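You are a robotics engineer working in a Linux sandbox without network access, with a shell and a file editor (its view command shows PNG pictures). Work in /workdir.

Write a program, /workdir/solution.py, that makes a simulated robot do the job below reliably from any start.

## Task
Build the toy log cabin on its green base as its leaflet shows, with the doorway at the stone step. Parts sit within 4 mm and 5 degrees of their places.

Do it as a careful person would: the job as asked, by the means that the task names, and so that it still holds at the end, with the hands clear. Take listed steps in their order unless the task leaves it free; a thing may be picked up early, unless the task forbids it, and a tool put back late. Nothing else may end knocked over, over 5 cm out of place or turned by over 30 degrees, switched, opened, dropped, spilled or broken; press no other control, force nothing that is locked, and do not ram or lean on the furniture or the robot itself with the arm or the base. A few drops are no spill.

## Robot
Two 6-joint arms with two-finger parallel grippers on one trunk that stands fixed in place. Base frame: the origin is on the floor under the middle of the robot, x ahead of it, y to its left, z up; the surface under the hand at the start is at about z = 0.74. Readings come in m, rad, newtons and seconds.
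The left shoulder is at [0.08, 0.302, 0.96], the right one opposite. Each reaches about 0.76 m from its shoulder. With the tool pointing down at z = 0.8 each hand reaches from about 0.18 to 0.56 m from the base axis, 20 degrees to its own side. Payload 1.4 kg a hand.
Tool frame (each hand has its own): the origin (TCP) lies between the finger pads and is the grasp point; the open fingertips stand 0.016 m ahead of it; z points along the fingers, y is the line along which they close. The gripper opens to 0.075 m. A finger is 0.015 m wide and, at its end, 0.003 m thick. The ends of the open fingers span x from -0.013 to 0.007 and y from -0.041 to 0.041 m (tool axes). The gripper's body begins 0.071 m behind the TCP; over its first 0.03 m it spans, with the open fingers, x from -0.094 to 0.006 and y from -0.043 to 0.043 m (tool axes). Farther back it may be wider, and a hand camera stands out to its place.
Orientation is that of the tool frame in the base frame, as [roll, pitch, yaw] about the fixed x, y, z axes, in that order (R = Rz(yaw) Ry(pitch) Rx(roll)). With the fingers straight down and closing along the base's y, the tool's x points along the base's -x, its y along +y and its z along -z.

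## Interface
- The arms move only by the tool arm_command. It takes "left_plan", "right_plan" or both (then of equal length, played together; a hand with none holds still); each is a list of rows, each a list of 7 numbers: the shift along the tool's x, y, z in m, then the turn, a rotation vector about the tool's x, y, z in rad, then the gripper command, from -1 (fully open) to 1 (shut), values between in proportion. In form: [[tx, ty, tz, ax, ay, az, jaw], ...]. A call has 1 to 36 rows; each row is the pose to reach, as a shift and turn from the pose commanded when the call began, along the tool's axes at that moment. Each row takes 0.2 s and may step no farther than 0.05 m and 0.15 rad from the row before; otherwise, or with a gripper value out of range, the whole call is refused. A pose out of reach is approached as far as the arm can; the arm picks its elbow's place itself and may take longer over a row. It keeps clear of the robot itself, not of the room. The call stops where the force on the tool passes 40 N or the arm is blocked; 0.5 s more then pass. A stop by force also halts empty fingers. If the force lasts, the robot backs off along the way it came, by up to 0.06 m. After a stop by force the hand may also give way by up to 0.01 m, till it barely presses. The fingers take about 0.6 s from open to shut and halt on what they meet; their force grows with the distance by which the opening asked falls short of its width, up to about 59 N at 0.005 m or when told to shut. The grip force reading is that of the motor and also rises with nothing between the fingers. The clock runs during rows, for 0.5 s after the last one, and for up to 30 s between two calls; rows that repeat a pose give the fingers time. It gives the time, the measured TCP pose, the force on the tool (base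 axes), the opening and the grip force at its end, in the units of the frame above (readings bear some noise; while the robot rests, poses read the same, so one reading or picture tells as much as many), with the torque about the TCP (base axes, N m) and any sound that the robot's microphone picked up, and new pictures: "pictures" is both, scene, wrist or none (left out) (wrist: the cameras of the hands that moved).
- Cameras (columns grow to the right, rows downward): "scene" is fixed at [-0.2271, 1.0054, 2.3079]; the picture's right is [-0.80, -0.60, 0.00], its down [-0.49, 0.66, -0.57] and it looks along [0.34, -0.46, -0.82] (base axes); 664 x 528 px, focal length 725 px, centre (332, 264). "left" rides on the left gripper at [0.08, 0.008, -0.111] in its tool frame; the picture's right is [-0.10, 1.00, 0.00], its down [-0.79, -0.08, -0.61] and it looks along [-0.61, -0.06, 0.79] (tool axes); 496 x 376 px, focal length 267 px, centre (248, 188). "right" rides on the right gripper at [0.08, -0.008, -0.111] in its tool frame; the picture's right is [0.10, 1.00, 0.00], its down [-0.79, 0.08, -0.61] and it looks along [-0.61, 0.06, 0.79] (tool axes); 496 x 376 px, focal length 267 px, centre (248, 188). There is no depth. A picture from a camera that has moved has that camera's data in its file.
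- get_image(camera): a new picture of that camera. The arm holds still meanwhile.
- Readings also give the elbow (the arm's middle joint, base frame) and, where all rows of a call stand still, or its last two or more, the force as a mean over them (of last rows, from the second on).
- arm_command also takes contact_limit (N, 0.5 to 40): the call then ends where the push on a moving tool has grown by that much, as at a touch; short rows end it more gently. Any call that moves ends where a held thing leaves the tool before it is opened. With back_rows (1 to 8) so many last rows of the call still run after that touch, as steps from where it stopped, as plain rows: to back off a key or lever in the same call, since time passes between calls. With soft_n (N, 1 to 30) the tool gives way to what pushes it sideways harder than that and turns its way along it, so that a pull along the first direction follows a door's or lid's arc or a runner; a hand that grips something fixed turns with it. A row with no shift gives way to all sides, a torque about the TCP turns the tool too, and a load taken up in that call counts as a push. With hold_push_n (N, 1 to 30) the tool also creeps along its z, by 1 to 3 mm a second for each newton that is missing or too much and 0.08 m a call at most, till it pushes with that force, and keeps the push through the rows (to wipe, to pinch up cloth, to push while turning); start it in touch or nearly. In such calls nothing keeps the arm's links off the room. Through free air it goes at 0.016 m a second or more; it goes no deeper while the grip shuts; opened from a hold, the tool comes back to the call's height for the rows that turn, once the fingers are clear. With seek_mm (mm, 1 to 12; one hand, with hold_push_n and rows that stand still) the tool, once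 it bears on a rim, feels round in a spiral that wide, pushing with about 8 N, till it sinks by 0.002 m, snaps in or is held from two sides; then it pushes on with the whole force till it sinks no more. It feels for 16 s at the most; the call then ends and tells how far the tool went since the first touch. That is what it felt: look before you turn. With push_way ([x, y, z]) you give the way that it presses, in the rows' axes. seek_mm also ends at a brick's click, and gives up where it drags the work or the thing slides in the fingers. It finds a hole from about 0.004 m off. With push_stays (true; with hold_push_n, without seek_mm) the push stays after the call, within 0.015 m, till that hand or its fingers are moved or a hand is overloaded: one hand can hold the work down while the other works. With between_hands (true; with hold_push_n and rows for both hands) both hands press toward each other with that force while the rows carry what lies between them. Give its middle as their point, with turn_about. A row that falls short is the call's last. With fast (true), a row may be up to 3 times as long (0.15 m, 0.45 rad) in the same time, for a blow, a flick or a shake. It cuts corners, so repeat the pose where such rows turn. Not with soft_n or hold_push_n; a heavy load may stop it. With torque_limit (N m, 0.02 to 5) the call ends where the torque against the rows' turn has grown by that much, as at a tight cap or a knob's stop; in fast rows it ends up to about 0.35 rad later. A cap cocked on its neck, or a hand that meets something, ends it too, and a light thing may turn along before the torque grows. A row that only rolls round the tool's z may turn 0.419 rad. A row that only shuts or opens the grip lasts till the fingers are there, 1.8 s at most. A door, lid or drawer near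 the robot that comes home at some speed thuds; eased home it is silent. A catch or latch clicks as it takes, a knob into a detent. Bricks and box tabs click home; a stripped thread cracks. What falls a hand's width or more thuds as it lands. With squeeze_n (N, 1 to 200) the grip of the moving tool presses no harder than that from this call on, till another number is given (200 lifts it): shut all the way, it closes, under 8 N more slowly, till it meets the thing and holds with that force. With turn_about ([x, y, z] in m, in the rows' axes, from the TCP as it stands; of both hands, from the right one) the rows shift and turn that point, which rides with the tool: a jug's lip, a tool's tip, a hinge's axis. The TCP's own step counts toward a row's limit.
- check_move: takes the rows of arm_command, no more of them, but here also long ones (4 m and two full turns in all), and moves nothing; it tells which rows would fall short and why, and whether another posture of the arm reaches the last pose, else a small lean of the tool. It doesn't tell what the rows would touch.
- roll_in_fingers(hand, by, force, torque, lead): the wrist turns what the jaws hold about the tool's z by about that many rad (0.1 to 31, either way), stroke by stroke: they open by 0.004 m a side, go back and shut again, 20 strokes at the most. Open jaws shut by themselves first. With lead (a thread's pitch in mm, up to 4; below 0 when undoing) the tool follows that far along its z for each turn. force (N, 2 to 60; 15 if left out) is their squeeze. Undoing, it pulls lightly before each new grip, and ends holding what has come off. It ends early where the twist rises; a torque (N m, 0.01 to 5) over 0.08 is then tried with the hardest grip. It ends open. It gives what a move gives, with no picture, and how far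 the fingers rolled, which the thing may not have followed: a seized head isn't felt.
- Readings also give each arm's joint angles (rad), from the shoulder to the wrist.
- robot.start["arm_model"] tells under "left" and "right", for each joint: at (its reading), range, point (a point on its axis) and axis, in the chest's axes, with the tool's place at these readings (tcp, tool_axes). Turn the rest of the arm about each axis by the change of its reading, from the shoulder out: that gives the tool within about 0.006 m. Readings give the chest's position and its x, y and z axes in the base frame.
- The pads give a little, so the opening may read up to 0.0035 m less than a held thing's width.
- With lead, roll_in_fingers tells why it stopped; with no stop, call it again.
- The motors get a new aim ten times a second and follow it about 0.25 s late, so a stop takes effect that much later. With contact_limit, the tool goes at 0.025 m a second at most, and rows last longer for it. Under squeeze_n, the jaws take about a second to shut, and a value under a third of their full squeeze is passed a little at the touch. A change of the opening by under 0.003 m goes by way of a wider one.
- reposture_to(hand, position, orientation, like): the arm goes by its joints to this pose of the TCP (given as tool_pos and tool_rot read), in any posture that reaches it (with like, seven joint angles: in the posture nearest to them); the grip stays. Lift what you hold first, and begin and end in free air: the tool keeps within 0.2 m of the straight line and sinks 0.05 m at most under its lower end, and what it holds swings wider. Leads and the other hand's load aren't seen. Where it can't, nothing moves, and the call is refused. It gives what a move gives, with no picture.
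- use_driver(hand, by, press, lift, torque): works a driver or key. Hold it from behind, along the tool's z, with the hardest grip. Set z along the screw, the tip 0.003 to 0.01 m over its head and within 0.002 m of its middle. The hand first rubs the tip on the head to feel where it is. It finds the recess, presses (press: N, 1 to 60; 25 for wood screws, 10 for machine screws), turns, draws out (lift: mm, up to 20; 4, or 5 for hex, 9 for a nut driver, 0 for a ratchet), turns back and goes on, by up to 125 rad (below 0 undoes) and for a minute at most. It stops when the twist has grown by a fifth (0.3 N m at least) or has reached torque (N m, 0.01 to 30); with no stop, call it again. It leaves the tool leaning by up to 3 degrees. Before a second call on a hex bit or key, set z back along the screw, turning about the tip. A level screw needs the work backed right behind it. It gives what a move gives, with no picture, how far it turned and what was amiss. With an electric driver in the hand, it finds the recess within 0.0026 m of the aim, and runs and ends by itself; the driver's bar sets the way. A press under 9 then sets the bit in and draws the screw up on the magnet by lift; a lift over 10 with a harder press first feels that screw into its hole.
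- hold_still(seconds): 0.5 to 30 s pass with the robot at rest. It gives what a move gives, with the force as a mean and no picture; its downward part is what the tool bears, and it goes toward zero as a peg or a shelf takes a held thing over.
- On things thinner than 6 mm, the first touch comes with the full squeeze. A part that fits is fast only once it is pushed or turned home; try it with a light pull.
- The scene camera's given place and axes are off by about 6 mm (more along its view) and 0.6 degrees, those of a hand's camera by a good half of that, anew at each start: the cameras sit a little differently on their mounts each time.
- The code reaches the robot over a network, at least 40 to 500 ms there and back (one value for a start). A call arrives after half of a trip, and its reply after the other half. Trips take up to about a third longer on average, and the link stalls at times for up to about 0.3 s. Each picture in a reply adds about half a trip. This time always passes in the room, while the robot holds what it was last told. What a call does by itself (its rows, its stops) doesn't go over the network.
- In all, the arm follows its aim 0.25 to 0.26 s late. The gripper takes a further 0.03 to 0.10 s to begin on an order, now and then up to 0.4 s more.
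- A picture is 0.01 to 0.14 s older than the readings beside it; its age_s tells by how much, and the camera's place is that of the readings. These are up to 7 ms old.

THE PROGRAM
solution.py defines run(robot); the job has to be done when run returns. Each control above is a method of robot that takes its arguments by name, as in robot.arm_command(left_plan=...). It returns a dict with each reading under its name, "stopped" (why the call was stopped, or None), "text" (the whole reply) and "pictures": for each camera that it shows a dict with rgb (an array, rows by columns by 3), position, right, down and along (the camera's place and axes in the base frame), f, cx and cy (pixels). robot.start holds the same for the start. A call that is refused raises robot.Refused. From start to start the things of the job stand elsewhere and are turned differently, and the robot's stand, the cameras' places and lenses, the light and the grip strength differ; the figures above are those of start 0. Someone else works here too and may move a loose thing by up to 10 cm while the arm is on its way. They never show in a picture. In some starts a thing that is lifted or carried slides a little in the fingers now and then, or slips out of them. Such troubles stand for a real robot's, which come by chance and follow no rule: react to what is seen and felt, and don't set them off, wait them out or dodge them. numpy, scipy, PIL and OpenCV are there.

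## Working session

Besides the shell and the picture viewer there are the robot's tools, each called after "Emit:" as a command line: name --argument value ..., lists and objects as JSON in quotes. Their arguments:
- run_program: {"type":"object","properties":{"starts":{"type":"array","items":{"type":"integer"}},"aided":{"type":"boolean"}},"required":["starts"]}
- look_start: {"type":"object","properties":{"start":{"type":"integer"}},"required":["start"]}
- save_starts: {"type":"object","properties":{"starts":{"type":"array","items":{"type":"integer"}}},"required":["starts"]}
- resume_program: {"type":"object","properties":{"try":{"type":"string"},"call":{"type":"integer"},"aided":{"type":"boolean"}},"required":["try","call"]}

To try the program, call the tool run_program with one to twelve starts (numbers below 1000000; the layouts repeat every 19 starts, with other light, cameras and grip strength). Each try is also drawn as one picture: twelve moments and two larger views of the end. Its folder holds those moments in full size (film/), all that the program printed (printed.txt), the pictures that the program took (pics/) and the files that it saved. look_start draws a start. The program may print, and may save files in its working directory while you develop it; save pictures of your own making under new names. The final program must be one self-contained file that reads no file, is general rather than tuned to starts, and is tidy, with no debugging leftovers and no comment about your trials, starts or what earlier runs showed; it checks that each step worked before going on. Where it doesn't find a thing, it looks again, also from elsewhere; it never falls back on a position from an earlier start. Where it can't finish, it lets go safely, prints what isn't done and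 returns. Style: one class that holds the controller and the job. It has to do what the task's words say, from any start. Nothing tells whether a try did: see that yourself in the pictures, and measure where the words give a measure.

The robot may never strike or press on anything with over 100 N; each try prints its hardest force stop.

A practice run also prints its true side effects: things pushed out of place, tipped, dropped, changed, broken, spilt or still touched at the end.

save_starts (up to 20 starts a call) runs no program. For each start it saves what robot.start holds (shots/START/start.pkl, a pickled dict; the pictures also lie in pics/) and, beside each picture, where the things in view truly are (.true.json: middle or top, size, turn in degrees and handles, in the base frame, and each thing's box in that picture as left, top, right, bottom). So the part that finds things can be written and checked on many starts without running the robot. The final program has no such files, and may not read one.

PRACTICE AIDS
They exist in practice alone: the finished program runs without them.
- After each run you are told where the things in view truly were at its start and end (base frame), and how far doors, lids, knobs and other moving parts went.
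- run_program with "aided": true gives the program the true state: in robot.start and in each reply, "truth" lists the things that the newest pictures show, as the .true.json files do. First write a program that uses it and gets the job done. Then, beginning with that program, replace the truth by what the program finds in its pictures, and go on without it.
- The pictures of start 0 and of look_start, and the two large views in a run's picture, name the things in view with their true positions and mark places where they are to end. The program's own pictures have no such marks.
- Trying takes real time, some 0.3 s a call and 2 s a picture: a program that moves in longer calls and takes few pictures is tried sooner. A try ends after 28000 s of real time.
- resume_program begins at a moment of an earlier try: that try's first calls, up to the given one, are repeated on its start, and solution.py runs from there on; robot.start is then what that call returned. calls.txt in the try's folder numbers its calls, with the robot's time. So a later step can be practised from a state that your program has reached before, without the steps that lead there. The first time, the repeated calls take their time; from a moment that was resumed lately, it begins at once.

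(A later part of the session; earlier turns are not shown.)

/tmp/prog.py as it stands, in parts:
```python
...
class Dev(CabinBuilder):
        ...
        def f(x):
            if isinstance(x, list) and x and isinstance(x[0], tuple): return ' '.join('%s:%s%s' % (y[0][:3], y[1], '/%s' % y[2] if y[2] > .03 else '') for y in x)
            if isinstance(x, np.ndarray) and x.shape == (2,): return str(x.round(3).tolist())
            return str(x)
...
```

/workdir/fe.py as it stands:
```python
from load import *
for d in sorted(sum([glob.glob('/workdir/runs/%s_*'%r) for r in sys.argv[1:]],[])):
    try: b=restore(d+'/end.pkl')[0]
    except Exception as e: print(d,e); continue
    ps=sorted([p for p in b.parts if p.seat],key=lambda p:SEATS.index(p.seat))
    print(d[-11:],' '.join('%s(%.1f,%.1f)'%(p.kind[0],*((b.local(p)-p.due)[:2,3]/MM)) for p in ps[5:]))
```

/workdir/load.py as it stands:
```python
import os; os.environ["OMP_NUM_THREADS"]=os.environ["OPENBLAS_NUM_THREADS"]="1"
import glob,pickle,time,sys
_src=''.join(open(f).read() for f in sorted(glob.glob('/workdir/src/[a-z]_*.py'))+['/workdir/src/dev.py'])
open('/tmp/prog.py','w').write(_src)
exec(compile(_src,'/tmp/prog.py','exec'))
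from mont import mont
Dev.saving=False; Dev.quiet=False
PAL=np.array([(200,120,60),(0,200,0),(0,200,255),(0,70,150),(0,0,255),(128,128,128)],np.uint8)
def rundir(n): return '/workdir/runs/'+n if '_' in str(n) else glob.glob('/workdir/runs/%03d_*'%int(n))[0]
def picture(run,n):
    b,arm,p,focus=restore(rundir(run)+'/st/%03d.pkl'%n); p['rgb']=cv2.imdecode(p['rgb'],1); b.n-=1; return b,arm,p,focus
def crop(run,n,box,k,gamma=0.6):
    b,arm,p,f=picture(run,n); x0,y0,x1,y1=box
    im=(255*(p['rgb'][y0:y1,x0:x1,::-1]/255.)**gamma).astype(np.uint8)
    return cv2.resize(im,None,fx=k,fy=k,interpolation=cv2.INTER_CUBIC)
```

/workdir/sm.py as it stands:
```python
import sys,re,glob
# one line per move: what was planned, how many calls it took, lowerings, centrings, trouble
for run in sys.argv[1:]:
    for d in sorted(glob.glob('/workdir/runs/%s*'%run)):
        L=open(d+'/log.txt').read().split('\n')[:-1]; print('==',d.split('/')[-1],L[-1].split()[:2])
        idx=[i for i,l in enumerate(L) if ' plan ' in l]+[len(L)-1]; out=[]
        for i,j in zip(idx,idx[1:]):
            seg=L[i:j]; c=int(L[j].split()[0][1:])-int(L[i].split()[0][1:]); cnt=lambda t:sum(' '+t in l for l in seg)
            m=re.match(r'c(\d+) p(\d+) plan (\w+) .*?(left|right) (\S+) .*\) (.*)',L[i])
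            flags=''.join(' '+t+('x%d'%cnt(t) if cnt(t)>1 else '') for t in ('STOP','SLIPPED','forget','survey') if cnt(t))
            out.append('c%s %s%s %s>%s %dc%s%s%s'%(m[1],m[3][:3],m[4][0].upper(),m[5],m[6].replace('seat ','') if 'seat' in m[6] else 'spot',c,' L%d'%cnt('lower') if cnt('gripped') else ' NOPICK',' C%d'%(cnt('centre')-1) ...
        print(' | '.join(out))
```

Emit:
run_program --starts '[84,85,86,87,88,89,90,91,92,93,94,95]'

```text
start 84: the program ran to its end; ended at 1240 s after 477 calls; force stops 0; side effects: none; picture: runs/028_start84/film.png
truly, at the start (base frame, m): cabin base middle [0.282, -0.017, 0.756], turned -95.0 degrees; short log middle [0.185, 0.395, 0.75], turned -69.0 degrees; short log middle [0.243, 0.324, 0.75], turned 27.0 degrees; long log middle [0.18, 0.199, 0.75], turned -77.0 degrees; medium log middle [0.211, -0.18, 0.75], turned 0.0 degrees; medium log middle [0.208, -0.251, 0.75], turned -17.0 degrees; short log middle [0.264, 0.424, 0.75], turned -95.0 degrees; short log middle [0.329, 0.334, 0.75], turned 9.0 degrees; long log middle [0.242, 0.201, 0.75], turned -94.0 degrees; medium log middle [0.258, -0.319, 0.75], turned 3.0 degrees; medium log middle [0.232, -0.393, 0.75], turned -3.0 degrees; long log middle [0.315, 0.203, 0.75], turned -92.0 degrees; long log middle [0.425, 0.211, 0.75], turned -103.0 degrees; gable middle [0.392, -0.422, 0.765], turned 38.0 degrees; roof panel middle [0.467, -0.208, 0.749], turned 2.0 degrees; gable middle [0.299, -0.531, 0.765], turned -86.0 degrees
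truly, at the end (base frame, m): cabin base middle [0.282, -0.017, 0.756], turned -95.0 degrees; short log middle [0.256, 0.041, 0.772], turned 84.0 degrees; long log middle [0.251, -0.014, 0.811], turned -96.0 degrees; medium log middle [0.286, -0.072, 0.782], turned -6.0 degrees; medium log middle [0.296, 0.037, 0.782], turned -6.0 degrees; short log middle [0.257, 0.041, 0.792], turned -95.0 degrees; long log middle [0.331, -0.022, 0.792], turned 85.0 degrees; medium log middle [0.296, 0.037, 0.802], turned -5.0 degrees; medium log middle [0.286, -0.072, 0.802], turned -5.0 degrees; long log middle [0.331, -0.022, 0.772], turned 85.0 degrees; long log middle [0.331, -0.021, 0.811], turned 84.0 degrees; gable middle [0.296, 0.038, 0.837], turned 84.0 degrees; roof panel middle [0.329, -0.021, 0.847], turned -96.0 degrees; gable middle [0.285, -0.072, 0.837], turned -95.0 degrees; roof panel middle [0.252, -0.015, 0.847], turned 84.0 degrees; ridge beam middle [0.29, -0.017, 0.864], turned -96.0 degrees
pictures 246 calls 477 clock 1240.2 real 1766 parts 18

start 85: the program ran to its end; ended at 983 s after 436 calls; force stops 0; side effects: none; picture: runs/028_start85/film.png
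truly, at the start (base frame, m): cabin base middle [0.365, 0.115, 0.756], turned -90.0 degrees; short log middle [0.232, 0.533, 0.75], turned 112.0 degrees; short log middle [0.299, 0.477, 0.75], turned 170.0 degrees; long log middle [0.231, 0.28, 0.75], turned -95.0 degrees; medium log middle [0.258, -0.033, 0.75], turned -4.0 degrees; medium log middle [0.257, -0.1, 0.75], turned 4.0 degrees; short log middle [0.394, 0.533, 0.75], turned 78.0 degrees; short log middle [0.478, 0.487, 0.75], turned 89.0 degrees; long log middle [0.292, 0.331, 0.75], turned -91.0 degrees; medium log middle [0.25, -0.156, 0.75], turned 3.0 degrees; medium log middle [0.277, -0.198, 0.75], turned 0.0 degrees; long log middle [0.343, 0.348, 0.75], turned -82.0 degrees; long log middle [0.424, 0.33, 0.75], turned 105.0 degrees; gable middle [0.274, -0.262, 0.765], turned -83.0 degrees; roof panel middle [0.42, -0.146, 0.749], turned 93.0 degrees; gable middle [0.262, -0.375, 0.765], turned -67.0 degrees
truly, at the end (base frame, m): cabin base middle [0.365, 0.115, 0.756], turned -90.0 degrees; long log middle [0.334, 0.116, 0.811], turned 89.0 degrees; long log middle [0.414, 0.115, 0.792], turned 90.0 degrees; long log middle [0.414, 0.115, 0.811], turned 89.0 degrees; long log middle [0.415, 0.116, 0.772], turned -90.0 degrees; gable middle [0.373, 0.061, 0.837], turned -91.0 degrees; roof panel middle [0.413, 0.116, 0.847], turned 89.0 degrees; gable middle [0.375, 0.171, 0.837], turned 89.0 degrees; roof panel middle [0.335, 0.115, 0.847], turned 89.0 degrees; ridge beam middle [0.374, 0.116, 0.864], turned 89.0 degrees; chimney middle [0.375, 0.116, 0.885], turned 89.0 degrees; log cabin leaflet middle [0.639, 0.197, 0.873], turned -85.0 degrees
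pictures 191 calls 436 clock 982.5 real 1523 parts 18

start 86: the program ran to its end; ended at 850 s after 400 calls; force stops 0; side effects: none; picture: runs/028_start86/film.png
truly, at the start (base frame, m): cabin base middle [0.354, 0.113, 0.756], turned -91.0 degrees; short log middle [0.214, 0.55, 0.75], turned -84.0 degrees; short log middle [0.358, 0.501, 0.75], turned -91.0 degrees; long log middle [0.23, 0.323, 0.75], turned -80.0 degrees; medium log middle [0.302, -0.042, 0.75], turned 9.0 degrees; medium log middle [0.288, -0.113, 0.75], turned -2.0 degrees; short log middle [0.322, 0.59, 0.75], turned 157.0 degrees; short log middle [0.471, 0.587, 0.75], turned -155.0 degrees; long log middle [0.3, 0.372, 0.75], turned -91.0 degrees; medium log middle [0.296, -0.169, 0.75], turned 4.0 degrees; medium log middle [0.283, -0.212, 0.75], turned -1.0 degrees; long log middle [0.34, 0.336, 0.75], turned -91.0 degrees; long log middle [0.4, 0.355, 0.75], turned -86.0 degrees; gable middle [0.266, -0.265, 0.765], turned -103.0 degrees; roof panel middle [0.447, -0.106, 0.749], turned -94.0 degrees; gable middle [0.502, -0.317, 0.765], turned -68.0 degrees
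truly, at the end (base frame, m): cabin base middle [0.354, 0.113, 0.756], turned -91.0 degrees; short log middle [0.325, 0.168, 0.772], turned -92.0 degrees; long log middle [0.324, 0.113, 0.811], turned -91.0 degrees; medium log middle [0.365, 0.167, 0.782], turned -2.0 degrees; medium log middle [0.365, 0.166, 0.802], turned -2.0 degrees; short log middle [0.325, 0.168, 0.792], turned -92.0 degrees; long log middle [0.403, 0.111, 0.792], turned 89.0 degrees; long log middle [0.404, 0.11, 0.811], turned 88.0 degrees; long log middle [0.403, 0.111, 0.772], turned 88.0 degrees; gable middle [0.365, 0.168, 0.837], turned 89.0 degrees; roof panel middle [0.402, 0.113, 0.847], turned -91.0 degrees; gable middle [0.362, 0.058, 0.837], turned -91.0 degrees; roof panel middle [0.325, 0.113, 0.847], turned 89.0 degrees; ridge beam middle [0.363, 0.114, 0.864], turned -91.0 degrees; chimney middle [0.363, 0.113, 0.885], turned 88.0 degrees
pictures 177 calls 400 clock 850.4 real 1287 parts 18

start 87: the program ran to its end; ended at 1429 s after 738 calls; force stops 0; side effects: none; picture: runs/028_start87/film.png
truly, at the start (base frame, m): cabin base middle [0.49, 0.066, 0.756], turned -71.0 degrees; short log middle [0.334, 0.489, 0.75], turned 129.0 degrees; short log middle [0.458, 0.463, 0.75], turned 95.0 degrees; long log middle [0.301, 0.218, 0.75], turned -93.0 degrees; medium log middle [0.423, -0.102, 0.75], turned -3.0 degrees; medium log middle [0.381, -0.165, 0.75], turned 2.0 degrees; short log middle [0.424, 0.531, 0.75], turned -158.0 degrees; short log middle [0.518, 0.455, 0.75], turned 138.0 degrees; long log middle [0.358, 0.324, 0.75], turned -90.0 degrees; medium log middle [0.377, -0.212, 0.75], turned 1.0 degrees; medium log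 middle [0.38, -0.274, 0.75], turned -5.0 degrees; long log middle [0.434, 0.322, 0.75], turned -78.0 degrees; long log middle [0.507, 0.298, 0.75], turned 81.0 degrees; gable middle [0.348, -0.342, 0.765], turned 112.0 degrees; roof panel middle [0.513, -0.219, 0.749], turned -98.0 degrees; gable middle [0.642, -0.405, 0.765], turned -99.0 degrees
truly, at the end (base frame, m): cabin base middle [0.49, 0.066, 0.756], turned -71.0 degrees; short log middle [0.48, 0.004, 0.772], turned 109.0 degrees; long log middle [0.537, 0.081, 0.792], turned -72.0 degrees; medium log middle [0.481, 0.121, 0.782], turned 18.0 degrees; medium log middle [0.517, 0.017, 0.782], turned 18.0 degrees; short log middle [0.444, 0.108, 0.772], turned -72.0 degrees; short log middle [0.478, 0.005, 0.792], turned 108.0 degrees; long log middle [0.537, 0.081, 0.772], turned 109.0 degrees; medium log middle [0.516, 0.016, 0.802], turned 18.0 degrees; medium log middle [0.482, 0.121, 0.802], turned 18.0 degrees; long log middle [0.537, 0.08, 0.811], turned 107.0 degrees; long log middle [0.461, 0.055, 0.811], turned -73.0 degrees; gable middle [0.516, 0.014, 0.837], turned 108.0 degrees; roof panel middle [0.536, 0.079, 0.847], turned -73.0 degrees; gable middle [0.483, 0.119, 0.837], turned 108.0 degrees; roof panel middle [0.462, 0.055, 0.847], turned -72.0 degrees
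pictures 288 calls 738 clock 1429.3 real 2513 parts 18

start 88: the program ran to its end; ended at 940 s after 507 calls; force stops 0; side effects: none; picture: runs/028_start88/film.png
truly, at the start (base frame, m): cabin base middle [0.434, 0.026, 0.756], turned 84.0 degrees; short log middle [0.328, 0.475, 0.75], turned -141.0 degrees; short log middle [0.371, 0.402, 0.75], turned -174.0 degrees; long log middle [0.311, 0.298, 0.75], turned 93.0 degrees; medium log middle [0.364, -0.141, 0.75], turned 11.0 degrees; medium log middle [0.437, -0.209, 0.75], turned -8.0 degrees; short log middle [0.444, 0.394, 0.75], turned -32.0 degrees; short log middle [0.598, 0.378, 0.75], turned -105.0 degrees; long log middle [0.412, 0.246, 0.75], turned -89.0 degrees; medium log middle [0.405, -0.259, 0.75], turned 3.0 degrees; medium log middle [0.38, -0.31, 0.75], turned -3.0 degrees; long log middle [0.455, 0.266, 0.75], turned -89.0 degrees; long log middle [0.626, 0.22, 0.75], turned -80.0 degrees; gable middle [0.414, -0.365, 0.765], turned -95.0 degrees; roof panel middle [0.617, -0.082, 0.749], turned -69.0 degrees; gable middle [0.425, -0.496, 0.765], turned 127.0 degrees
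truly, at the end (base frame, m): cabin base middle [0.434, 0.026, 0.756], turned 84.0 degrees; short log middle [0.457, -0.031, 0.772], turned 83.0 degrees; long log middle [0.463, 0.022, 0.811], turned -97.0 degrees; medium log middle [0.43, 0.081, 0.782], turned -6.0 degrees; medium log middle [0.429, 0.081, 0.802], turned -6.0 degrees; short log middle [0.457, -0.032, 0.792], turned -96.0 degrees; long log middle [0.384, 0.031, 0.772], turned 84.0 degrees; medium log middle [0.417, -0.028, 0.782], turned -6.0 degrees; medium log middle [0.416, -0.028, 0.802], turned -7.0 degrees; long log middle [0.383, 0.031, 0.792], turned 83.0 degrees; long log middle [0.383, 0.031, 0.811], turned -97.0 degrees; gable middle [0.43, 0.081, 0.837], turned -97.0 degrees; roof panel middle [0.462, 0.022, 0.847], turned -97.0 degrees; gable middle [0.416, -0.029, 0.837], turned 83.0 degrees; roof panel middle [0.385, 0.031, 0.847], turned -97.0 degrees; ridge beam middle [0.423, 0.026, 0.864], turned -97.0 degrees
pictures 199 calls 507 clock 940.1 real 1547 parts 18

start 89: the program ran to its end; ended at 973 s after 472 calls; force stops 0; side effects: none; picture: runs/028_start89/film.png
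truly, at the start (base frame, m): cabin base middle [0.392, 0.005, 0.756], turned -97.0 degrees; short log middle [0.319, 0.52, 0.75], turned -110.0 degrees; short log middle [0.266, 0.412, 0.75], turned -164.0 degrees; long log middle [0.216, 0.188, 0.75], turned -98.0 degrees; medium log middle [0.282, -0.152, 0.75], turned -1.0 degrees; medium log middle [0.276, -0.202, 0.75], turned 2.0 degrees; short log middle [0.356, 0.366, 0.75], turned 170.0 degrees; short log middle [0.507, 0.453, 0.75], turned 13.0 degrees; long log middle [0.297, 0.231, 0.75], turned -102.0 degrees; medium log middle [0.282, -0.248, 0.75], turned 3.0 degrees; medium log middle [0.281, -0.302, 0.75], turned 7.0 degrees; long log middle [0.369, 0.233, 0.75], turned -89.0 degrees; long log middle [0.449, 0.289, 0.75], turned -101.0 degrees; gable middle [0.33, -0.359, 0.765], turned -97.0 degrees; roof panel middle [0.426, -0.228, 0.749], turned -85.0 degrees; gable middle [0.355, -0.47, 0.765], turned 161.0 degrees
truly, at the end (base frame, m): cabin base middle [0.392, 0.005, 0.756], turned -97.0 degrees; short log middle [0.368, 0.064, 0.792], turned -97.0 degrees; short log middle [0.354, -0.045, 0.792], turned -97.0 degrees; long log middle [0.361, 0.009, 0.811], turned 83.0 degrees; medium log middle [0.408, 0.059, 0.782], turned -8.0 degrees; medium log middle [0.408, 0.058, 0.802], turned 172.0 degrees; short log middle [0.369, 0.063, 0.772], turned -97.0 degrees; short log middle [0.354, -0.045, 0.772], turned -97.0 degrees; long log middle [0.441, -0.001, 0.792], turned 83.0 degrees; medium log middle [0.394, -0.05, 0.782], turned -8.0 degrees; medium log middle [0.394, -0.05, 0.802], turned -8.0 degrees; long log middle [0.441, -0.002, 0.772], turned 82.0 degrees; long log middle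 [0.441, -0.001, 0.811], turned 83.0 degrees; gable middle [0.395, -0.052, 0.837], turned -97.0 degrees; roof panel middle [0.44, -0.002, 0.847], turned -97.0 degrees; gable middle [0.408, 0.057, 0.837], turned -97.0 degrees
pictures 189 calls 472 clock 973.0 real 1562 parts 18

start 90: the program ran to its end; ended at 982 s after 477 calls; force stops 0; side effects: none; picture: runs/028_start90/film.png
truly, at the start (base frame, m): cabin base middle [0.41, 0.111, 0.756], turned 17.0 degrees; short log middle [0.275, 0.543, 0.75], turned -58.0 degrees; short log middle [0.454, 0.588, 0.75], turned 164.0 degrees; long log middle [0.277, 0.346, 0.75], turned 74.0 degrees; medium log middle [0.31, -0.061, 0.75], turned -1.0 degrees; medium log middle [0.339, -0.109, 0.75], turned -3.0 degrees; short log middle [0.34, 0.543, 0.75], turned -75.0 degrees; short log middle [0.619, 0.497, 0.75], turned -64.0 degrees; long log middle [0.349, 0.39, 0.75], turned -81.0 degrees; medium log middle [0.352, -0.161, 0.75], turned 5.0 degrees; medium log middle [0.305, -0.237, 0.75], turned 21.0 degrees; long log middle [0.402, 0.35, 0.75], turned -89.0 degrees; long log middle [0.486, 0.427, 0.75], turned 76.0 degrees; gable middle [0.597, -0.347, 0.765], turned -70.0 degrees; roof panel middle [0.471, -0.161, 0.749], turned -91.0 degrees; gable middle [0.337, -0.366, 0.765], turned 170.0 degrees
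truly, at the end (base frame, m): cabin base middle [0.41, 0.111, 0.756], turned 17.0 degrees; long log middle [0.396, 0.158, 0.811], turned 18.0 degrees; long log middle [0.396, 0.158, 0.792], turned -162.0 degrees; long log middle [0.395, 0.159, 0.772], turned 18.0 degrees; gable middle [0.353, 0.103, 0.837], turned 18.0 degrees; roof panel middle [0.419, 0.083, 0.847], turned 18.0 degrees; gable middle [0.459, 0.137, 0.837], turned 18.0 degrees; roof panel middle [0.396, 0.158, 0.847], turned -162.0 degrees; ridge beam middle [0.407, 0.12, 0.864], turned 17.0 degrees; chimney middle [0.407, 0.12, 0.885], turned -73.0 degrees
pictures 212 calls 477 clock 982.3 real 1552 parts 18

start 91: the program ran to its end; ended at 1599 s after 883 calls; force stops 0; side effects: none; picture: runs/028_start91/film.png
truly, at the start (base frame, m): cabin base middle [0.462, -0.08, 0.756], turned -2.0 degrees; short log middle [0.362, 0.367, 0.75], turned -45.0 degrees; short log middle [0.407, 0.278, 0.75], turned -86.0 degrees; long log middle [0.353, 0.23, 0.75], turned 84.0 degrees; medium log middle [0.408, -0.244, 0.75], turned 11.0 degrees; medium log middle [0.424, -0.295, 0.75], turned -1.0 degrees; short log middle [0.559, 0.223, 0.75], turned 70.0 degrees; short log middle [0.494, 0.313, 0.75], turned -112.0 degrees; long log middle [0.454, 0.124, 0.75], turned -96.0 degrees; medium log middle [0.428, -0.37, 0.75], turned 1.0 degrees; medium log middle [0.433, -0.412, 0.75], turned -1.0 degrees; long log middle [0.505, 0.177, 0.75], turned -93.0 degrees; long log middle [0.624, 0.149, 0.75], turned -84.0 degrees; gable middle [0.491, -0.459, 0.765], turned -99.0 degrees; roof panel middle [0.567, -0.315, 0.749], turned -88.0 degrees; gable middle [0.572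, -0.584, 0.765], turned 50.0 degrees
truly, at the end (base frame, m): cabin base middle [0.463, -0.08, 0.756], turned -2.0 degrees; short log middle [0.407, -0.109, 0.792], turned 177.0 degrees; short log middle [0.516, -0.112, 0.772], turned -2.0 degrees; medium log middle [0.518, -0.073, 0.782], turned 88.0 degrees; medium log middle [0.408, -0.068, 0.782], turned 87.0 degrees; short log middle [0.406, -0.107, 0.772], turned -3.0 degrees; short log middle [0.517, -0.113, 0.792], turned 178.0 degrees; long log middle [0.465, -0.03, 0.772], turned -3.0 degrees; medium log middle [0.519, -0.074, 0.802], turned 88.0 degrees; medium log middle [0.409, -0.07, 0.802], turned 88.0 degrees; long log middle [0.465, -0.031, 0.792], turned 178.0 degrees; long log middle [0.463, -0.112, 0.811], turned -2.0 degrees; gable middle [0.518, -0.074, 0.837], turned -2.0 degrees; roof panel middle [0.464, -0.033, 0.847], turned -2.0 degrees; gable middle [0.408, -0.069, 0.837], turned 178.0 degrees; roof panel middle [0.461, -0.11, 0.847], turned -2.0 degrees
pictures 324 calls 883 clock 1599.0 real 2831 parts 18

start 92: the program ran to its end; ended at 1288 s after 638 calls; force stops 0; side effects: none; picture: runs/028_start92/film.png
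truly, at the start (base frame, m): cabin base middle [0.504, -0.015, 0.756], turned -4.0 degrees; short log middle [0.317, 0.291, 0.75], turned -29.0 degrees; short log middle [0.312, 0.394, 0.75], turned -143.0 degrees; long log middle [0.329, 0.16, 0.75], turned -81.0 degrees; medium log middle [0.408, -0.177, 0.75], turned 4.0 degrees; medium log middle [0.394, -0.222, 0.75], turned -4.0 degrees; short log middle [0.507, 0.375, 0.75], turned 173.0 degrees; short log middle [0.591, 0.415, 0.75], turned -178.0 degrees; long log middle [0.382, 0.262, 0.75], turned 91.0 degrees; medium log middle [0.414, -0.289, 0.75], turned -13.0 degrees; medium log middle [0.371, -0.351, 0.75], turned 10.0 degrees; long log middle [0.447, 0.213, 0.75], turned -84.0 degrees; long log middle [0.5, 0.246, 0.75], turned -83.0 degrees; gable middle [0.511, -0.56, 0.765], turned -118.0 degrees; roof panel middle [0.537, -0.257, 0.749], turned -92.0 degrees; gable middle [0.369, -0.433, 0.765], turned -92.0 degrees
truly, at the end (base frame, m): cabin base middle [0.504, -0.015, 0.756], turned -4.0 degrees; short log middle [0.448, -0.041, 0.792], turned 176.0 degrees; short log middle [0.448, -0.041, 0.772], turned -5.0 degrees; long log middle [0.508, 0.034, 0.811], turned -4.0 degrees; medium log middle [0.56, -0.008, 0.782], turned 85.0 degrees; medium log middle [0.451, -0.001, 0.782], turned 87.0 degrees; short log middle [0.557, -0.048, 0.772], turned 177.0 degrees; short log middle [0.556, -0.049, 0.792], turned 176.0 degrees; long log middle [0.503, -0.046, 0.811], turned -4.0 degrees; medium log middle [0.56, -0.009, 0.802], turned 86.0 degrees; medium log middle [0.45, -0.001, 0.802], turned 86.0 degrees; long log middle [0.508, 0.035, 0.772], turned -4.0 degrees; gable middle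 [0.561, -0.01, 0.837], turned -4.0 degrees; roof panel middle [0.508, 0.033, 0.847], turned -4.0 degrees; gable middle [0.451, -0.002, 0.837], turned -5.0 degrees; roof panel middle [0.504, -0.044, 0.847], turned -4.0 degrees
pictures 248 calls 638 clock 1287.5 real 2080 parts 18

start 93: the program ran to its end; ended at 824 s after 352 calls; force stops 0; side effects: none; picture: runs/028_start93/film.png
truly, at the start (base frame, m): cabin base middle [0.323, 0.012, 0.756], turned -73.0 degrees; short log middle [0.241, 0.411, 0.75], turned 141.0 degrees; short log middle [0.245, 0.504, 0.75], turned 35.0 degrees; long log middle [0.225, 0.248, 0.75], turned -98.0 degrees; medium log middle [0.283, -0.15, 0.75], turned 1.0 degrees; medium log middle [0.302, -0.22, 0.75], turned 0.0 degrees; short log middle [0.361, 0.422, 0.75], turned 120.0 degrees; short log middle [0.565, 0.281, 0.75], turned 53.0 degrees; long log middle [0.292, 0.26, 0.75], turned -94.0 degrees; medium log middle [0.266, -0.266, 0.75], turned -2.0 degrees; medium log middle [0.294, -0.322, 0.75], turned -8.0 degrees; long log middle [0.35, 0.279, 0.75], turned -80.0 degrees; long log middle [0.419, 0.263, 0.75], turned -90.0 degrees; gable middle [0.343, -0.438, 0.765], turned -25.0 degrees; roof panel middle [0.426, -0.245, 0.749], turned -85.0 degrees; gable middle [0.255, -0.455, 0.765], turned -172.0 degrees
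truly, at the end (base frame, m): cabin base middle [0.323, 0.012, 0.756], turned -73.0 degrees; short log middle [0.278, 0.055, 0.792], turned 107.0 degrees; short log middle [0.279, 0.055, 0.772], turned 107.0 degrees; long log middle [0.294, 0.003, 0.811], turned 108.0 degrees; medium log middle [0.317, 0.067, 0.782], turned 17.0 degrees; long log middle [0.371, 0.026, 0.792], turned 107.0 degrees; medium log middle [0.316, 0.067, 0.802], turned 17.0 degrees; long log middle [0.37, 0.027, 0.811], turned 107.0 degrees; long log middle [0.371, 0.026, 0.772], turned 107.0 degrees; gable middle [0.348, -0.036, 0.837], turned -73.0 degrees; roof panel middle [0.369, 0.028, 0.847], turned -73.0 degrees; gable middle [0.315, 0.069, 0.837], turned -73.0 degrees; roof panel middle [0.295, 0.004, 0.847], turned 107.0 degrees; ridge beam middle [0.331, 0.017, 0.864], turned -73.0 degrees; chimney middle [0.332, 0.017, 0.885], turned -72.0 degrees
pictures 158 calls 352 clock 824.3 real 1215 parts 18

start 94: the program ran to its end; ended at 1463 s after 846 calls; force stops 0; side effects: none; picture: runs/028_start94/film.png
truly, at the start (base frame, m): cabin base middle [0.397, -0.071, 0.756], turned 175.0 degrees; short log middle [0.244, 0.322, 0.75], turned -9.0 degrees; short log middle [0.33, 0.332, 0.75], turned 104.0 degrees; long log middle [0.286, 0.142, 0.75], turned -97.0 degrees; medium log middle [0.326, -0.231, 0.75], turned -8.0 degrees; medium log middle [0.315, -0.294, 0.75], turned 0.0 degrees; short log middle [0.513, 0.306, 0.75], turned 136.0 degrees; short log middle [0.593, 0.229, 0.75], turned -60.0 degrees; long log middle [0.346, 0.15, 0.75], turned -92.0 degrees; medium log middle [0.333, -0.342, 0.75], turned 9.0 degrees; medium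 log middle [0.354, -0.443, 0.75], turned -6.0 degrees; long log middle [0.403, 0.165, 0.75], turned -93.0 degrees; long log middle [0.469, 0.136, 0.75], turned -102.0 degrees; gable middle [0.454, -0.551, 0.765], turned 178.0 degrees; roof panel middle [0.49, -0.356, 0.749], turned -84.0 degrees; gable middle [0.333, -0.516, 0.765], turned -81.0 degrees
truly, at the end (base frame, m): cabin base middle [0.397, -0.071, 0.756], turned 175.0 degrees; short log middle [0.345, -0.036, 0.772], turned -3.0 degrees; long log middle [0.393, -0.12, 0.772], turned 175.0 degrees; medium log middle [0.451, -0.086, 0.782], turned 85.0 degrees; medium log middle [0.343, -0.076, 0.802], turned 85.0 degrees; short log middle [0.455, -0.046, 0.772], turned 174.0 degrees; long log middle [0.394, -0.121, 0.792], turned 175.0 degrees; medium log middle [0.342, -0.076, 0.782], turned 85.0 degrees; medium log middle [0.452, -0.087, 0.802], turned 85.0 degrees; long log middle [0.395, -0.122, 0.811], turned -6.0 degrees; gable middle [0.453, -0.087, 0.837], turned -5.0 degrees; roof panel middle [0.4, -0.043, 0.847], turned 175.0 degrees; gable middle [0.343, -0.077, 0.837], turned -5.0 degrees; roof panel middle [0.394, -0.121, 0.847], turned 175.0 degrees; ridge beam middle [0.399, -0.082, 0.864], turned -5.0 degrees; chimney middle [0.398, -0.081, 0.885], turned -95.0 degrees
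pictures 323 calls 846 clock 1463.0 real 2681 parts 18

start 95: the program ran to its end; ended at 1930 s after 993 calls; force stops 0; side effects: none; picture: runs/028_start95/film.png
truly, at the start (base frame, m): cabin base middle [0.345, 0.111, 0.756], turned 86.0 degrees; short log middle [0.348, 0.514, 0.75], turned -112.0 degrees; short log middle [0.283, 0.512, 0.75], turned -173.0 degrees; long log middle [0.301, 0.356, 0.75], turned -87.0 degrees; medium log middle [0.315, -0.046, 0.75], turned -6.0 degrees; medium log middle [0.338, -0.116, 0.75], turned 2.0 degrees; short log middle [0.406, 0.543, 0.75], turned -103.0 degrees; short log middle [0.488, 0.508, 0.75], turned -114.0 degrees; long log middle [0.351, 0.351, 0.75], turned -91.0 degrees; medium log middle [0.358, -0.158, 0.75], turned -1.0 degrees; medium log middle [0.301, -0.239, 0.75], turned 9.0 degrees; long log middle [0.403, 0.346, 0.75], turned -95.0 degrees; long log middle [0.501, 0.353, 0.75], turned -102.0 degrees; gable middle [0.349, -0.294, 0.765], turned -98.0 degrees; roof panel middle [0.57, -0.181, 0.749], turned -129.0 degrees; gable middle [0.333, -0.392, 0.765], turned 68.0 degrees
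truly, at the end (base frame, m): cabin base middle [0.345, 0.111, 0.756], turned 86.0 degrees; medium log middle [0.338, 0.167, 0.782], turned -4.0 degrees; gable middle [0.337, 0.169, 0.837], turned 86.0 degrees; roof panel middle [0.295, 0.115, 0.847], turned 86.0 degrees; gable middle [0.33, 0.059, 0.837], turned 86.0 degrees; roof panel middle [0.372, 0.111, 0.847], turned 86.0 degrees; ridge beam middle [0.334, 0.114, 0.864], turned 86.0 degrees; chimney middle [0.335, 0.115, 0.885], turned 175.0 degrees
pictures 358 calls 993 clock 1929.9 real 3487 parts 18
```

```bash
cd /workdir; python3 fe.py 028; cat > tr.py <<'EOF'
import numpy as np, sys
# "start: basex basey yaw; kind x y z yaw; ..." -> worst true offset
S={'l':[(0,40,772),(0,40,792),(0,40,811),(0,-40,811)],'s':[(x,-40,z) for x in(-55,55) for z in(772,792)],'m':[(x,0,z) for x in(-55,55) for z in(782,802)],'g':[(x,0,837) for x in(-55,55)],'b':[(0,0,864)],'r':[(0,y,847) for y in(-38.7,38.7)],'c':[(0,0,885)]}
for line in sys.stdin:
    if ':' not in line: continue
    n,t=line.split(':'); it=[x.split() for x in t.split(';')]; x,y,w=map(float,it[0]); a=np.radians(w); R=np.array([[np.cos(a),np.sin(a)],[-np.sin(a),np.cos(a)]]); out=[]
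    for k,*v in it[1:]:
        v=list(map(float,v)); q=np.r_[R@(np.array(v[:2])-(x,y))-(0,10),v[2]]; e=min((q-s for s in S[k]),key=np.linalg.norm); out.append((np.linalg.norm(e),k,e))
    out.sort(key=lambda o:-o[0]); print(n,len(out),' '.join('%s %.1f(%+.1f,%+.1f,%+.0f)'%(k,d,*e) for d,k,e in out[:4]))
EOF
python3 tr.py <<'EOF'
84: 282 -17 -95; s 256 41 772; l 251 -14 811; m 286 -72 782; m 296 37 782; s 257 41 792; l 331 -22 792; l 331 -21 811; g 296 38 837; r 329 -21 847; g 285 -72 837; r 252 -15 847; b 290 -17 864
85: 365 115 -90; l 334 116 811; l 414 115 811; g 373 61 837; r 413 116 847; g 375 171 837; r 335 115 847; b 374 116 864; c 375 116 885
86: 354 113 -91; s 325 168 772; l 324 113 811; m 365 166 802; l 403 111 792; l 404 110 811; g 365 168 837; r 402 113 847; g 362 58 837; r 325 113 847; b 363 114 864; c 363 113 885
87: 490 66 -71; s 480 4 772; l 537 81 792; s 478 5 792; m 516 16 802; m 482 121 802; l 537 80 811; l 461 55 811; g 516 14 837; r 536 79 847; g 483 119 837; r 462 55 847
88: 434 26 84; s 457 -31 772; l 463 22 811; m 429 81 802; s 457 -32 792; m 416 -28 802; l 383 31 811; g 430 81 837; r 462 22 847; g 416 -29 837; r 385 31 847; b 423 26 864
89: 392 5 -97; s 368 64 792; s 354 -45 792; l 361 9 811; m 408 58 802; m 394 -50 802; l 441 -1 811; g 395 -52 837; r 440 -2 847; g 408 57 837
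90: 410 111 17; l 396 158 811; g 353 103 837; r 419 83 847; g 459 137 837; r 396 158 847; b 407 120 864; c 407 120 885
91: 463 -80 -2; s 407 -109 792; s 516 -112 772; s 406 -107 772; s 517 -113 792; m 519 -74 802; m 409 -70 802; l 465 -31 792; l 463 -112 811; g 518 -74 837; r 464 -33 847; g 408 -69 837; r 461 -110 847
92: 504 -15 -4; s 448 -41 792; l 508 34 811; s 556 -49 792; l 503 -46 811; m 560 -9 802; g 561 -10 837; r 508 33 847; g 451 -2 837; r 504 -44 847
93: 323 12 -73; s 278 55 792; l 294 3 811; m 316 67 802; l 370 27 811; g 348 -36 837; r 369 28 847; g 315 69 837; r 295 4 847; b 331 17 864; c 332 17 885
94: 397 -71 175; s 345 -36 772; l 393 -120 772; m 343 -76 802; s 455 -46 772; m 452 -87 802; l 395 -122 811; g 453 -87 837; r 400 -43 847; g 343 -77 837; r 394 -121 847; b 399 -82 864; c 398 -81 885
95: 345 111 86; m 338 167 782; g 337 169 837; r 295 115 847; g 330 59 837; r 372 111 847; b 334 114 864; c 335 115 885
EOF
```

```text
028_start84 l(0.3,0.2) s(0.1,-0.5) s(-0.2,-0.2) m(-0.7,-0.5) m(0.5,-0.3) l(-0.1,-1.0) l(-0.7,-0.3) g(-0.2,-0.7) g(-0.1,-1.1) r(-1.3,-1.5) r(0.5,-0.8) r(-0.0,-1.5) c(-0.7,-1.1)
028_start85 l(0.4,-0.2) s(-0.5,0.6) s(-0.5,-0.5) m(-0.9,0.6) m(-0.8,-0.1) l(-0.5,-0.4) l(0.6,-0.6) g(-0.8,-0.5) g(-0.3,-1.8) r(-0.4,-0.7) r(0.2,-1.1) r(-0.7,-1.8) c(-0.4,0.0)
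028_start86 l(0.4,-0.2) s(0.0,-0.2) s(0.5,0.9) m(-0.3,0.3) m(1.3,-0.0) l(0.2,0.3) l(1.1,0.1) g(-0.2,-0.4) g(-1.2,0.0) r(-1.4,-0.9) r(0.1,-0.2) r(-1.8,-1.2) c(-1.1,-0.4)
028_start87 l(0.5,-1.1) s(-0.4,-0.7) s(-0.8,-0.5) m(0.6,-0.3) m(0.2,-1.9) l(0.5,-0.8) l(0.8,-0.3) g(1.4,0.2) g(1.8,-1.8) r(2.2,-0.9) r(0.9,-1.2) r(1.6,-1.0) c(1.8,-0.0)
028_start88 l(-0.3,1.2) s(0.1,0.3) s(-0.3,0.7) m(-0.2,1.9) m(-0.8,0.9) l(-1.0,0.9) l(0.2,1.5) g(-2.3,1.0) g(-1.9,-0.0) r(-2.1,1.2) r(-2.3,0.8) r(-1.6,0.3) c(-1.4,1.1)
028_start89 l(1.0,0.2) s(-0.3,-0.2) s(-0.7,-0.8) m(0.2,0.2) m(0.5,-0.1) l(0.3,-0.7) l(0.3,-0.5) g(1.5,-0.5) g(2.6,0.0) r(1.6,-0.1) r(1.8,-0.3) r(1.9,-0.8) c(1.9,0.3)
028_start90 l(0.3,-0.6) s(1.0,-1.3) s(-0.6,0.8) m(0.8,-1.3) m(1.2,-0.1) l(0.1,-0.8) l(0.2,-0.1) g(-1.4,0.2) g(-1.0,0.4) r(-1.1,-0.3) r(-0.4,1.0) r(0.3,0.2) c(-0.9,-0.1)
028_start91 l(0.4,-2.3) s(0.9,-1.2) s(0.8,-0.8) m(1.0,-2.3) m(1.1,-1.7) l(0.4,-3.1) l(3.6,-2.6) g(0.3,-1.8) g(0.7,-1.5) r(-0.2,-1.5) r(0.2,-1.2) r(-0.6,-1.4) c(-0.0,-0.1)
028_start92 l(-0.2,-0.2) s(0.2,0.3) s(-1.3,-0.5) m(-0.3,-0.3) m(-0.3,-0.8) l(-0.3,-1.2) l(1.0,-1.8) g(0.5,-0.5) g(1.1,-1.0) r(1.0,-0.5) r(1.2,-0.7) r(-0.0,-0.9) c(0.6,-0.3)
028_start93 l(0.1,-0.5) s(0.2,0.1) s(-0.1,0.6) m(0.1,-0.5) m(-0.1,-0.4) l(-1.3,-0.7) l(-0.9,-0.4) g(-0.3,-0.2) g(-0.4,-0.1) r(-0.8,-0.9) r(0.4,-0.3) r(-0.3,-1.1) c(-1.3,-0.5)
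028_start94 l(-1.0,-0.3) s(-0.4,0.3) s(-1.3,-0.4) m(-2.0,1.0) m(-1.2,-0.6) l(-1.1,0.5) l(-2.5,1.0) g(-1.9,1.2) g(-2.3,1.6) r(-2.8,1.3) r(-1.0,0.8) r(-1.5,1.0) c(-2.1,0.5)
028_start95 l(-0.6,0.5) s(-0.4,-0.6) s(0.6,0.6) m(-0.8,-1.1) m(0.4,1.3) l(0.5,0.7) l(-1.2,1.2) g(0.5,1.4) g(1.3,2.4) r(1.4,3.1) r(1.0,2.0) r(-0.1,1.7) c(2.2,0.5)
84 12 g 2.3(-0.5,-2.2,+0) b 2.1(-0.7,-2.0,+0) r 1.5(-0.1,-1.5,+0) r 1.5(+0.6,-1.4,+0)
85 8 g 2.2(-1.0,-2.0,+0) l 1.4(-1.0,-1.0,+0) b 1.4(-1.0,-1.0,+0) r 1.3(-0.0,-1.3,+0)
86 11 l 2.1(+2.1,+0.0,+0) m 1.8(+1.8,+0.1,+0) b 1.5(-1.2,-1.0,+0) l 1.5(+1.1,-1.0,+0)
87 11 g 3.5(+2.6,-2.3,+0) r 2.9(+2.7,-1.0,+0) g 2.7(+2.6,+0.6,+0) l 2.3(+2.1,-1.0,+0)
88 11 g 2.7(-1.6,+2.2,+0) m 2.3(-0.6,+2.3,+0) b 1.5(-1.1,+0.9,+0) s 1.4(+0.7,+1.2,+0)
89 9 s 1.8(-0.7,-1.6,+0) g 1.5(+1.4,-0.5,+0) m 1.5(-0.7,-1.3,+0) l 1.3(-0.2,-1.3,+0)
90 7 g 2.1(-1.8,-1.0,+0) l 1.0(+0.4,-1.0,+0) r 0.8(+0.4,-0.7,+0) g 0.8(-0.5,+0.5,+0)
91 12 l 2.3(+1.1,-2.0,+0) m 2.2(+0.8,-2.0,+0) g 2.1(-0.2,-2.1,+0) m 2.0(+0.7,-1.9,+0)
92 9 r 2.0(+2.0,-0.2,+0) g 1.8(+1.5,-1.0,+0) l 1.5(+1.2,-1.0,+0) g 1.4(+1.2,-0.7,+0)
93 10 b 2.6(-2.4,-0.9,+0) c 2.2(-2.2,+0.1,+0) g 2.1(-1.8,-1.0,+0) r 1.9(-1.9,-0.0,+0)
94 12 b 3.1(-3.0,+0.8,+0) l 2.6(-2.5,+1.0,+0) g 2.4(-2.2,+1.1,+0) r 1.9(-1.4,+1.4,+0)
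95 7 c 3.3(+3.3,+0.3,+0) g 3.1(+2.3,+2.0,+0) r 2.6(+1.9,+1.8,+0) b 2.5(+2.2,+1.2,+0)
```

```bash
cd /workdir; python3 sm.py 028 | cut -c1-900
```

```text
== 028_start84 ['c477', 'p246']
c48 lonL 0.2>0 15c L1 | c63 shoL 0.2>1 13c L1 | c76 shoL 0.2>2 20c L1 | c96 medR 0.3>3 16c L1 | c112 medR 0.3>4 15c L1 | c127 lonL 0.0>5 18c L1 C1 | c145 shoL 0.3>6 17c L1 C2 | c162 shoL 6.9>spot 11c L1 | c173 shoL 0.0>7 20c L1 C1 | c193 medR 0.3>8 75c L1 surveyx46 | c268 medR 0.3>9 16c L1 | c284 lonL 0.0>10 15c L1 | c299 lonL 15.5>spot 15c L1 | c314 lonL 0.0>11 16c L1 | c330 gabR 0.0>12 24c L1 C2 | c354 gabR 0.0>13 15c L1 C1 | c369 ridL 0.0>14 31c L2 C1 | c400 rooR 0.3>15 20c L1 | c420 rooR 1.0>16 14c L1 | c434 chiL 0.0>17 43c L2 C2
== 028_start85 ['c436', 'p191']
c25 lonL 0.2>0 14c L1 | c39 shoL 0.2>1 14c L1 | c53 shoL 0.2>2 14c L1 | c67 medL 0.3>3 20c L1 | c87 medL 0.3>4 15c L1 | c102 lonL 0.0>5 22c L1 C2 | c124 shoL 0.0>6 15c L1 C1 | c139 shoL 0.3>7 17c L1 C1 | c156 medL 0.3>8 50c L4 C2 | c206 medL 0.8>9 20c L1 | c226 lonL 0.0>10 19c L1 C2 | c245 lonL 0.0>11 15c L1 forget survey | c260 gabR 3.5>spot 12c L1 | c272 gabL 0.0>12 15c L1 C1 | c287 gabR 2.0>13 29c L2 C1 | c316 ridL 0.0>14 24c L2 C1 | c340 rooL 1.6>15 28c L2 | c368 rooR 5.5>16 17c L1 C1 | c385 chiL 0.3>17 51c L3 C1
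== 028_start86 ['c400', 'p177']
c30 lonL 0.2>0 17c L1 C1 | c47 shoL 0.2>1 17c L1 C1 | c64 shoL 0.2>2 15c L1 | c79 medL 0.0>3 14c L1 | c93 medR 0.0>4 16c L1 | c109 lonL 0.0>5 14c L1 | c123 shoL 0.8>6 13c L1 | c136 shoL 2.5>7 16c L1 C1 | c152 medL 0.7>8 20c L1 C2 | c172 medR 1.0>9 16c L1 | c188 lonL 0.0>10 15c L1 C1 | c203 lonL 0.7>11 18c L1 C2 | c221 gabR 2.6>12 26c L1 C2 | c247 gabR 0.0>13 27c L1 C1 | c274 ridL 0.0>14 33c L2 C2 | c307 rooL 0.8>15 44c L2 | c351 rooR 1.0>16 16c L1 | c367 chiL 0.0>17 2c NOPICK | c369 chiL 0.0>17 31c L2 C2
== 028_start87 ['c738', 'p288']
c17 lonL 0.4>0 20c L1 C1 | c37 shoL 0.4>1 20c L1 | c57 shoL 0.2>2 13c L1 | c70 medR 0.4>3 37c L2 | c107 medL 0.3>4 17c L1 | c124 lonL 0.3>5 20c L1 | c144 shoL 0.3>6 13c L1 | c157 shoL 0.0>7 16c L1 C1 | c173 medR 0.6>8 19c L1 | c192 medR 1.4>9 14c L1 | c206 lonL 0.3>10 18c L1 C1 | c224 lonL 0.0>11 13c L1 | c237 gabR 1.0>12 26c L1 C1 | c263 gabR 2.6>13 59c L5 | c322 gabL 0.0>13 23c L1 C2 | c345 ridL 1.5>14 137c L10 | c482 ridL 2.3>14 118c L10 | c600 ridL 4.3>14 40c L2 C1 | c640 rooL 7.8>15 33c L2 C2 | c673 rooR 6.4>16 20c L1 C1 | c693 chiL 16.5>spot 17c L1 forget surveyx2 | c710 chiL 0.3>17 28c L2 C2
== 028_start88 ['c507', 'p199']
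c20 shoL 0.2>0 16c L1 | c36 shoL 0.4>1 14c L1 | c50 lonL 0.2>2 13c L1 | c63 medR 0.6>3 24c L1 | c87 medR 0.0>4 23c L1 C1 | c110 shoL 0.0>5 31c L2 C2 | c141 shoL 0.3>6 1c NOPICK | c142 shoL 5.8>6 1c NOPICK | c143 shoL 8.4>6 17c L1 | c160 lonL 0.0>7 16c L1 | c176 medR 0.6>8 15c L1 | c191 medR 0.0>9 15c L1 C1 | c206 lonL 0.0>10 18c L1 | c224 lonL 1.2>11 19c L1 C2 | c243 gabR 1.0>12 30c L1 C2 | c273 gabR 1.5>13 32c L2 C2 | c305 ridL 13.7>spot 13c L1 | c318 ridL 0.0>14 83c L4 C1 | c401 rooR 4.0>15 22c L1 C2 | c423 rooR 5.8>16 27c L2 C1 | c450 chiL 0.3>17 57c L2 C2
== 028_start89 ['c472', 'p189']
c20 lonL 0.2>0 22c L1 | c42 shoL 0.2>1 19c L1 forget survey | c61 shoL 0.2>2 18c L1 | c79 medL 0.9>3 54c L3 C1 | c133 medR 0.3>4 23c L1 C1 forget survey | c156 lonL 0.0>5 25c L1 C2 | c181 shoL 0.0>6 15c L1 | c196 shoL 0.4>7 23c L1 | c219 medL 1.4>8 14c L1 | c233 medR 0.3>9 17c L1 | c250 lonL 0.0>10 18c L1 C1 | c268 lonL 5.8>11 23c L1 C2 | c291 gabR 0.3>12 33c L1 C2 | c324 gabR 0.0>13 21c L1 C2 | c345 ridL 0.0>14 68c L3 C1 | c413 rooR 2.1>15 17c L1 | c430 rooR 3.6>16 16c L1 C1 | c446 chiL 2.9>17 26c L2
== 028_start90 ['c477', 'p212']
c19 shoL 0.2>0 17c L1 | c36 lonL 0.2>1 11c L1 | c47 shoL 0.2>2 13c L1 | c60 medL 0.0>3 13c L1 | c73 medL 0.0>4 18c L1 C2 | c91 shoL 1.2>5 25c L1 C2 | c116 lonL 0.0>6 14c L1 C1 forget survey | c130 shoL 2.5>7 24c L1 C2 forget survey | c154 medL 0.3>8 18c L1 C2 | c172 medR 0.4>9 21c L1 C1 | c193 lonL 0.0>10 20c L1 C2 | c213 lonL 0.0>11 19c L1 forget survey | c232 gabR 3.5>spot 13c L1 forget survey | c245 gabL 0.0>12 25c L1 | c270 gabR 0.3>13 10c L0 STOP SLIPPED forget survey | c280 falR 4.0>spot 13c L1 forget survey | c293 gabR 0.3>13 25c L1 | c318 gabL 0.0>13 19c L1 | c337 ridL 0.8>14 26c L2 C2 | c363 rooR 0.0>15 30c L1 C2 | c393 rooR 6.5>spot 13c L1 | c406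 rooL 0.3>16 26c L1 C2 | c432 chiL 0.0>17 45c L2
== 028_start91 ['c883', 'p324']
c24 shoL 6.8>0 14c L1 | c38 lonL 0.4>1 14c L1 | c52 shoL 1.2>2 12c L1 | c64 medR 0.3>3 24c L1 | c88 medR 0.0>4 18c L1 C2 | c106 shoL 6.9>5 18c L1 | c124 lonL 0.3>6 18c L1 C2 | c142 shoL 1.0>7 16c L1 C1 | c158 medR 0.3>8 19c L1 forget survey | c177 medR 0.4>9 14c L1 | c191 lonL 0.3>10 23c L1 C1 forget survey | c214 lonL 5.2>11 24c L2 C1 | c238 gabR 0.4>12 26c L1 | c264 gabR 2.5>13 24c L1 C2 | c288 ridL 9.1>spot 13c L1 | c301 ridR 0.3>14 100c L10 C1 | c401 ridR 0.0>14 124c L8 C2 | c525 rooR 1.7>15 97c L4 | c622 rooL 0.0>15 109c L6 | c731 ridR 0.0>14 54c L5 C2 | c785 rooL 2.0>15 26c L2 C1 | c811 rooR 9.0>spot 17c L1 | c828 rooR 0.0>16 22c L1 C1 forget survey | c850 chiL 6.4>17 33c L2
== 028_start92 ['c638', 'p248']
c28 shoL 4.9>0 26c L1 forget surveyx7 | c54 lonL 0.4>1 15c L1 | c69 shoL 0.4>2 19c L1 | c88 medR 1.8>3 18c L1 | c106 medR 0.0>4 13c L1 | c119 shoL 5.1>5 26c L2 | c145 lonL 0.3>6 15c L1 C1 | c160 shoL 0.3>7 20c L1 C2 | c180 medR 2.0>8 14c L1 | c194 medR 0.0>9 18c L1 | c212 lonL 0.3>10 19c L1 | c231 lonL 1.0>11 19c L1 C2 forget survey | c250 gabR 7.5>12 31c L1 C2 | c281 gabR 0.3>13 19c L1 C1 | c300 ridL 1.0>14 176c L9 | c476 ridR 1.0>14 50c L3 C2 | c526 rooR 3.8>spot 13c L1 | c539 rooL 0.0>15 19c L1 forget survey | c558 rooR 7.0>spot 12c L1 | c570 rooR 0.0>16 33c L2 C2 | c603 chiL 1.3>17 35c L2
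== 028_start93 ['c352', 'p158']
c18 lonL 0.2>0 16c L1 | c34 shoL 0.2>1 14c L1 | c48 shoL 0.2>2 13c L1 | c61 medL 0.0>3 18c L1 | c79 medR 0.8>4 15c L1 | c94 lonL 0.0>5 21c L1 C1 | c115 shoL 0.0>6 14c L1 | c129 shoL 0.3>7 16c L1 C1 | c145 medR 0.3>8 12c L1 | c157 medR 0.9>9 16c L1 | c173 lonL 0.0>10 13c L1 | c186 lonL 2.6>11 13c L1 | c199 gabR 0.0>12 19c L1 C2 forget | c218 gabR 2.3>13 24c L1 C2 | c242 ridL 0.0>14 24c L2 | c266 rooR 1.2>15 20c L1 C1 forget survey | c286 rooR 0.0>16 21c L1 | c307 chiL 0.0>17 45c L2
== 028_start94 ['c846', 'p323']
c23 shoL 0.4>0 21c L1 | c44 lonR 0.2>1 24c L1 | c68 shoL 0.2>2 16c L1 | c84 medR 0.0>3 16c L1 | c100 medR 0.0>4 17c L1 | c117 shoL 0.3>5 17c L1 | c134 lonR 0.3>6 21c L1 | c155 shoL 3.9>7 21c L1 C1 | c176 medR 0.0>8 20c L1 | c196 medR 0.0>9 17c L1 | c213 lonL 0.0>10 16c L1 forget survey | c229 lonL 0.4>11 14c L1 | c243 gabR 0.0>12 18c L1 C1 | c261 gabR 0.0>13 22c L1 C2 | c283 ridR 7.0>14 133c L11 | c416 gabR 0.0>12 29c L1 | c445 ridR 2.3>14 109c L11 | c554 ridL 0.3>14 106c L5 C2 | c660 rooR 0.8>15 103c L6 | c763 rooL 0.0>15 17c L1 C1 | c780 rooR 2.5>16 23c L1 C2 | c803 chiL 0.8>17 43c L2 C2
== 028_start95 ['c993', 'p358']
c15 shoL 0.2>0 23c L2 C1 | c38 shoL 0.2>1 17c L1 | c55 lonL 0.2>2 14c L1 | c69 medL 0.0>3 17c L1 C1 | c86 medL 0.0>4 20c L1 C2 | c106 shoL 0.0>5 14c L1 C1 | c120 shoL 0.0>6 20c L1 C1 | c140 lonL 0.0>7 15c L1 C1 | c155 medL 0.7>8 15c L1 C1 | c170 medR 0.0>9 22c L1 C1 | c192 lonL 0.0>10 17c L1 C2 | c209 lonL 0.0>11 22c L1 C2 | c231 gabR 1.2>12 44c L2 | c275 gabR 0.0>13 35c L1 C1 | c310 ridL 6.3>14 9c L0 forget | c319 ridL 5.6>14 134c L9 | c453 ridR 0.4>14 58c L2 | c511 ridL 2.0>14 35c L2 C1 | c546 ridL 2.0>14 160c L11 | c706 ridR 2.3>14 121c L11 | c827 ridL 4.0>14 60c L4 C2 | c887 rooL 0.3>15 48c L3 C2 | c935 rooR 0.3>16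 23c L1 C2 | c958 chiL 4.0>17 35c L2 C2
```

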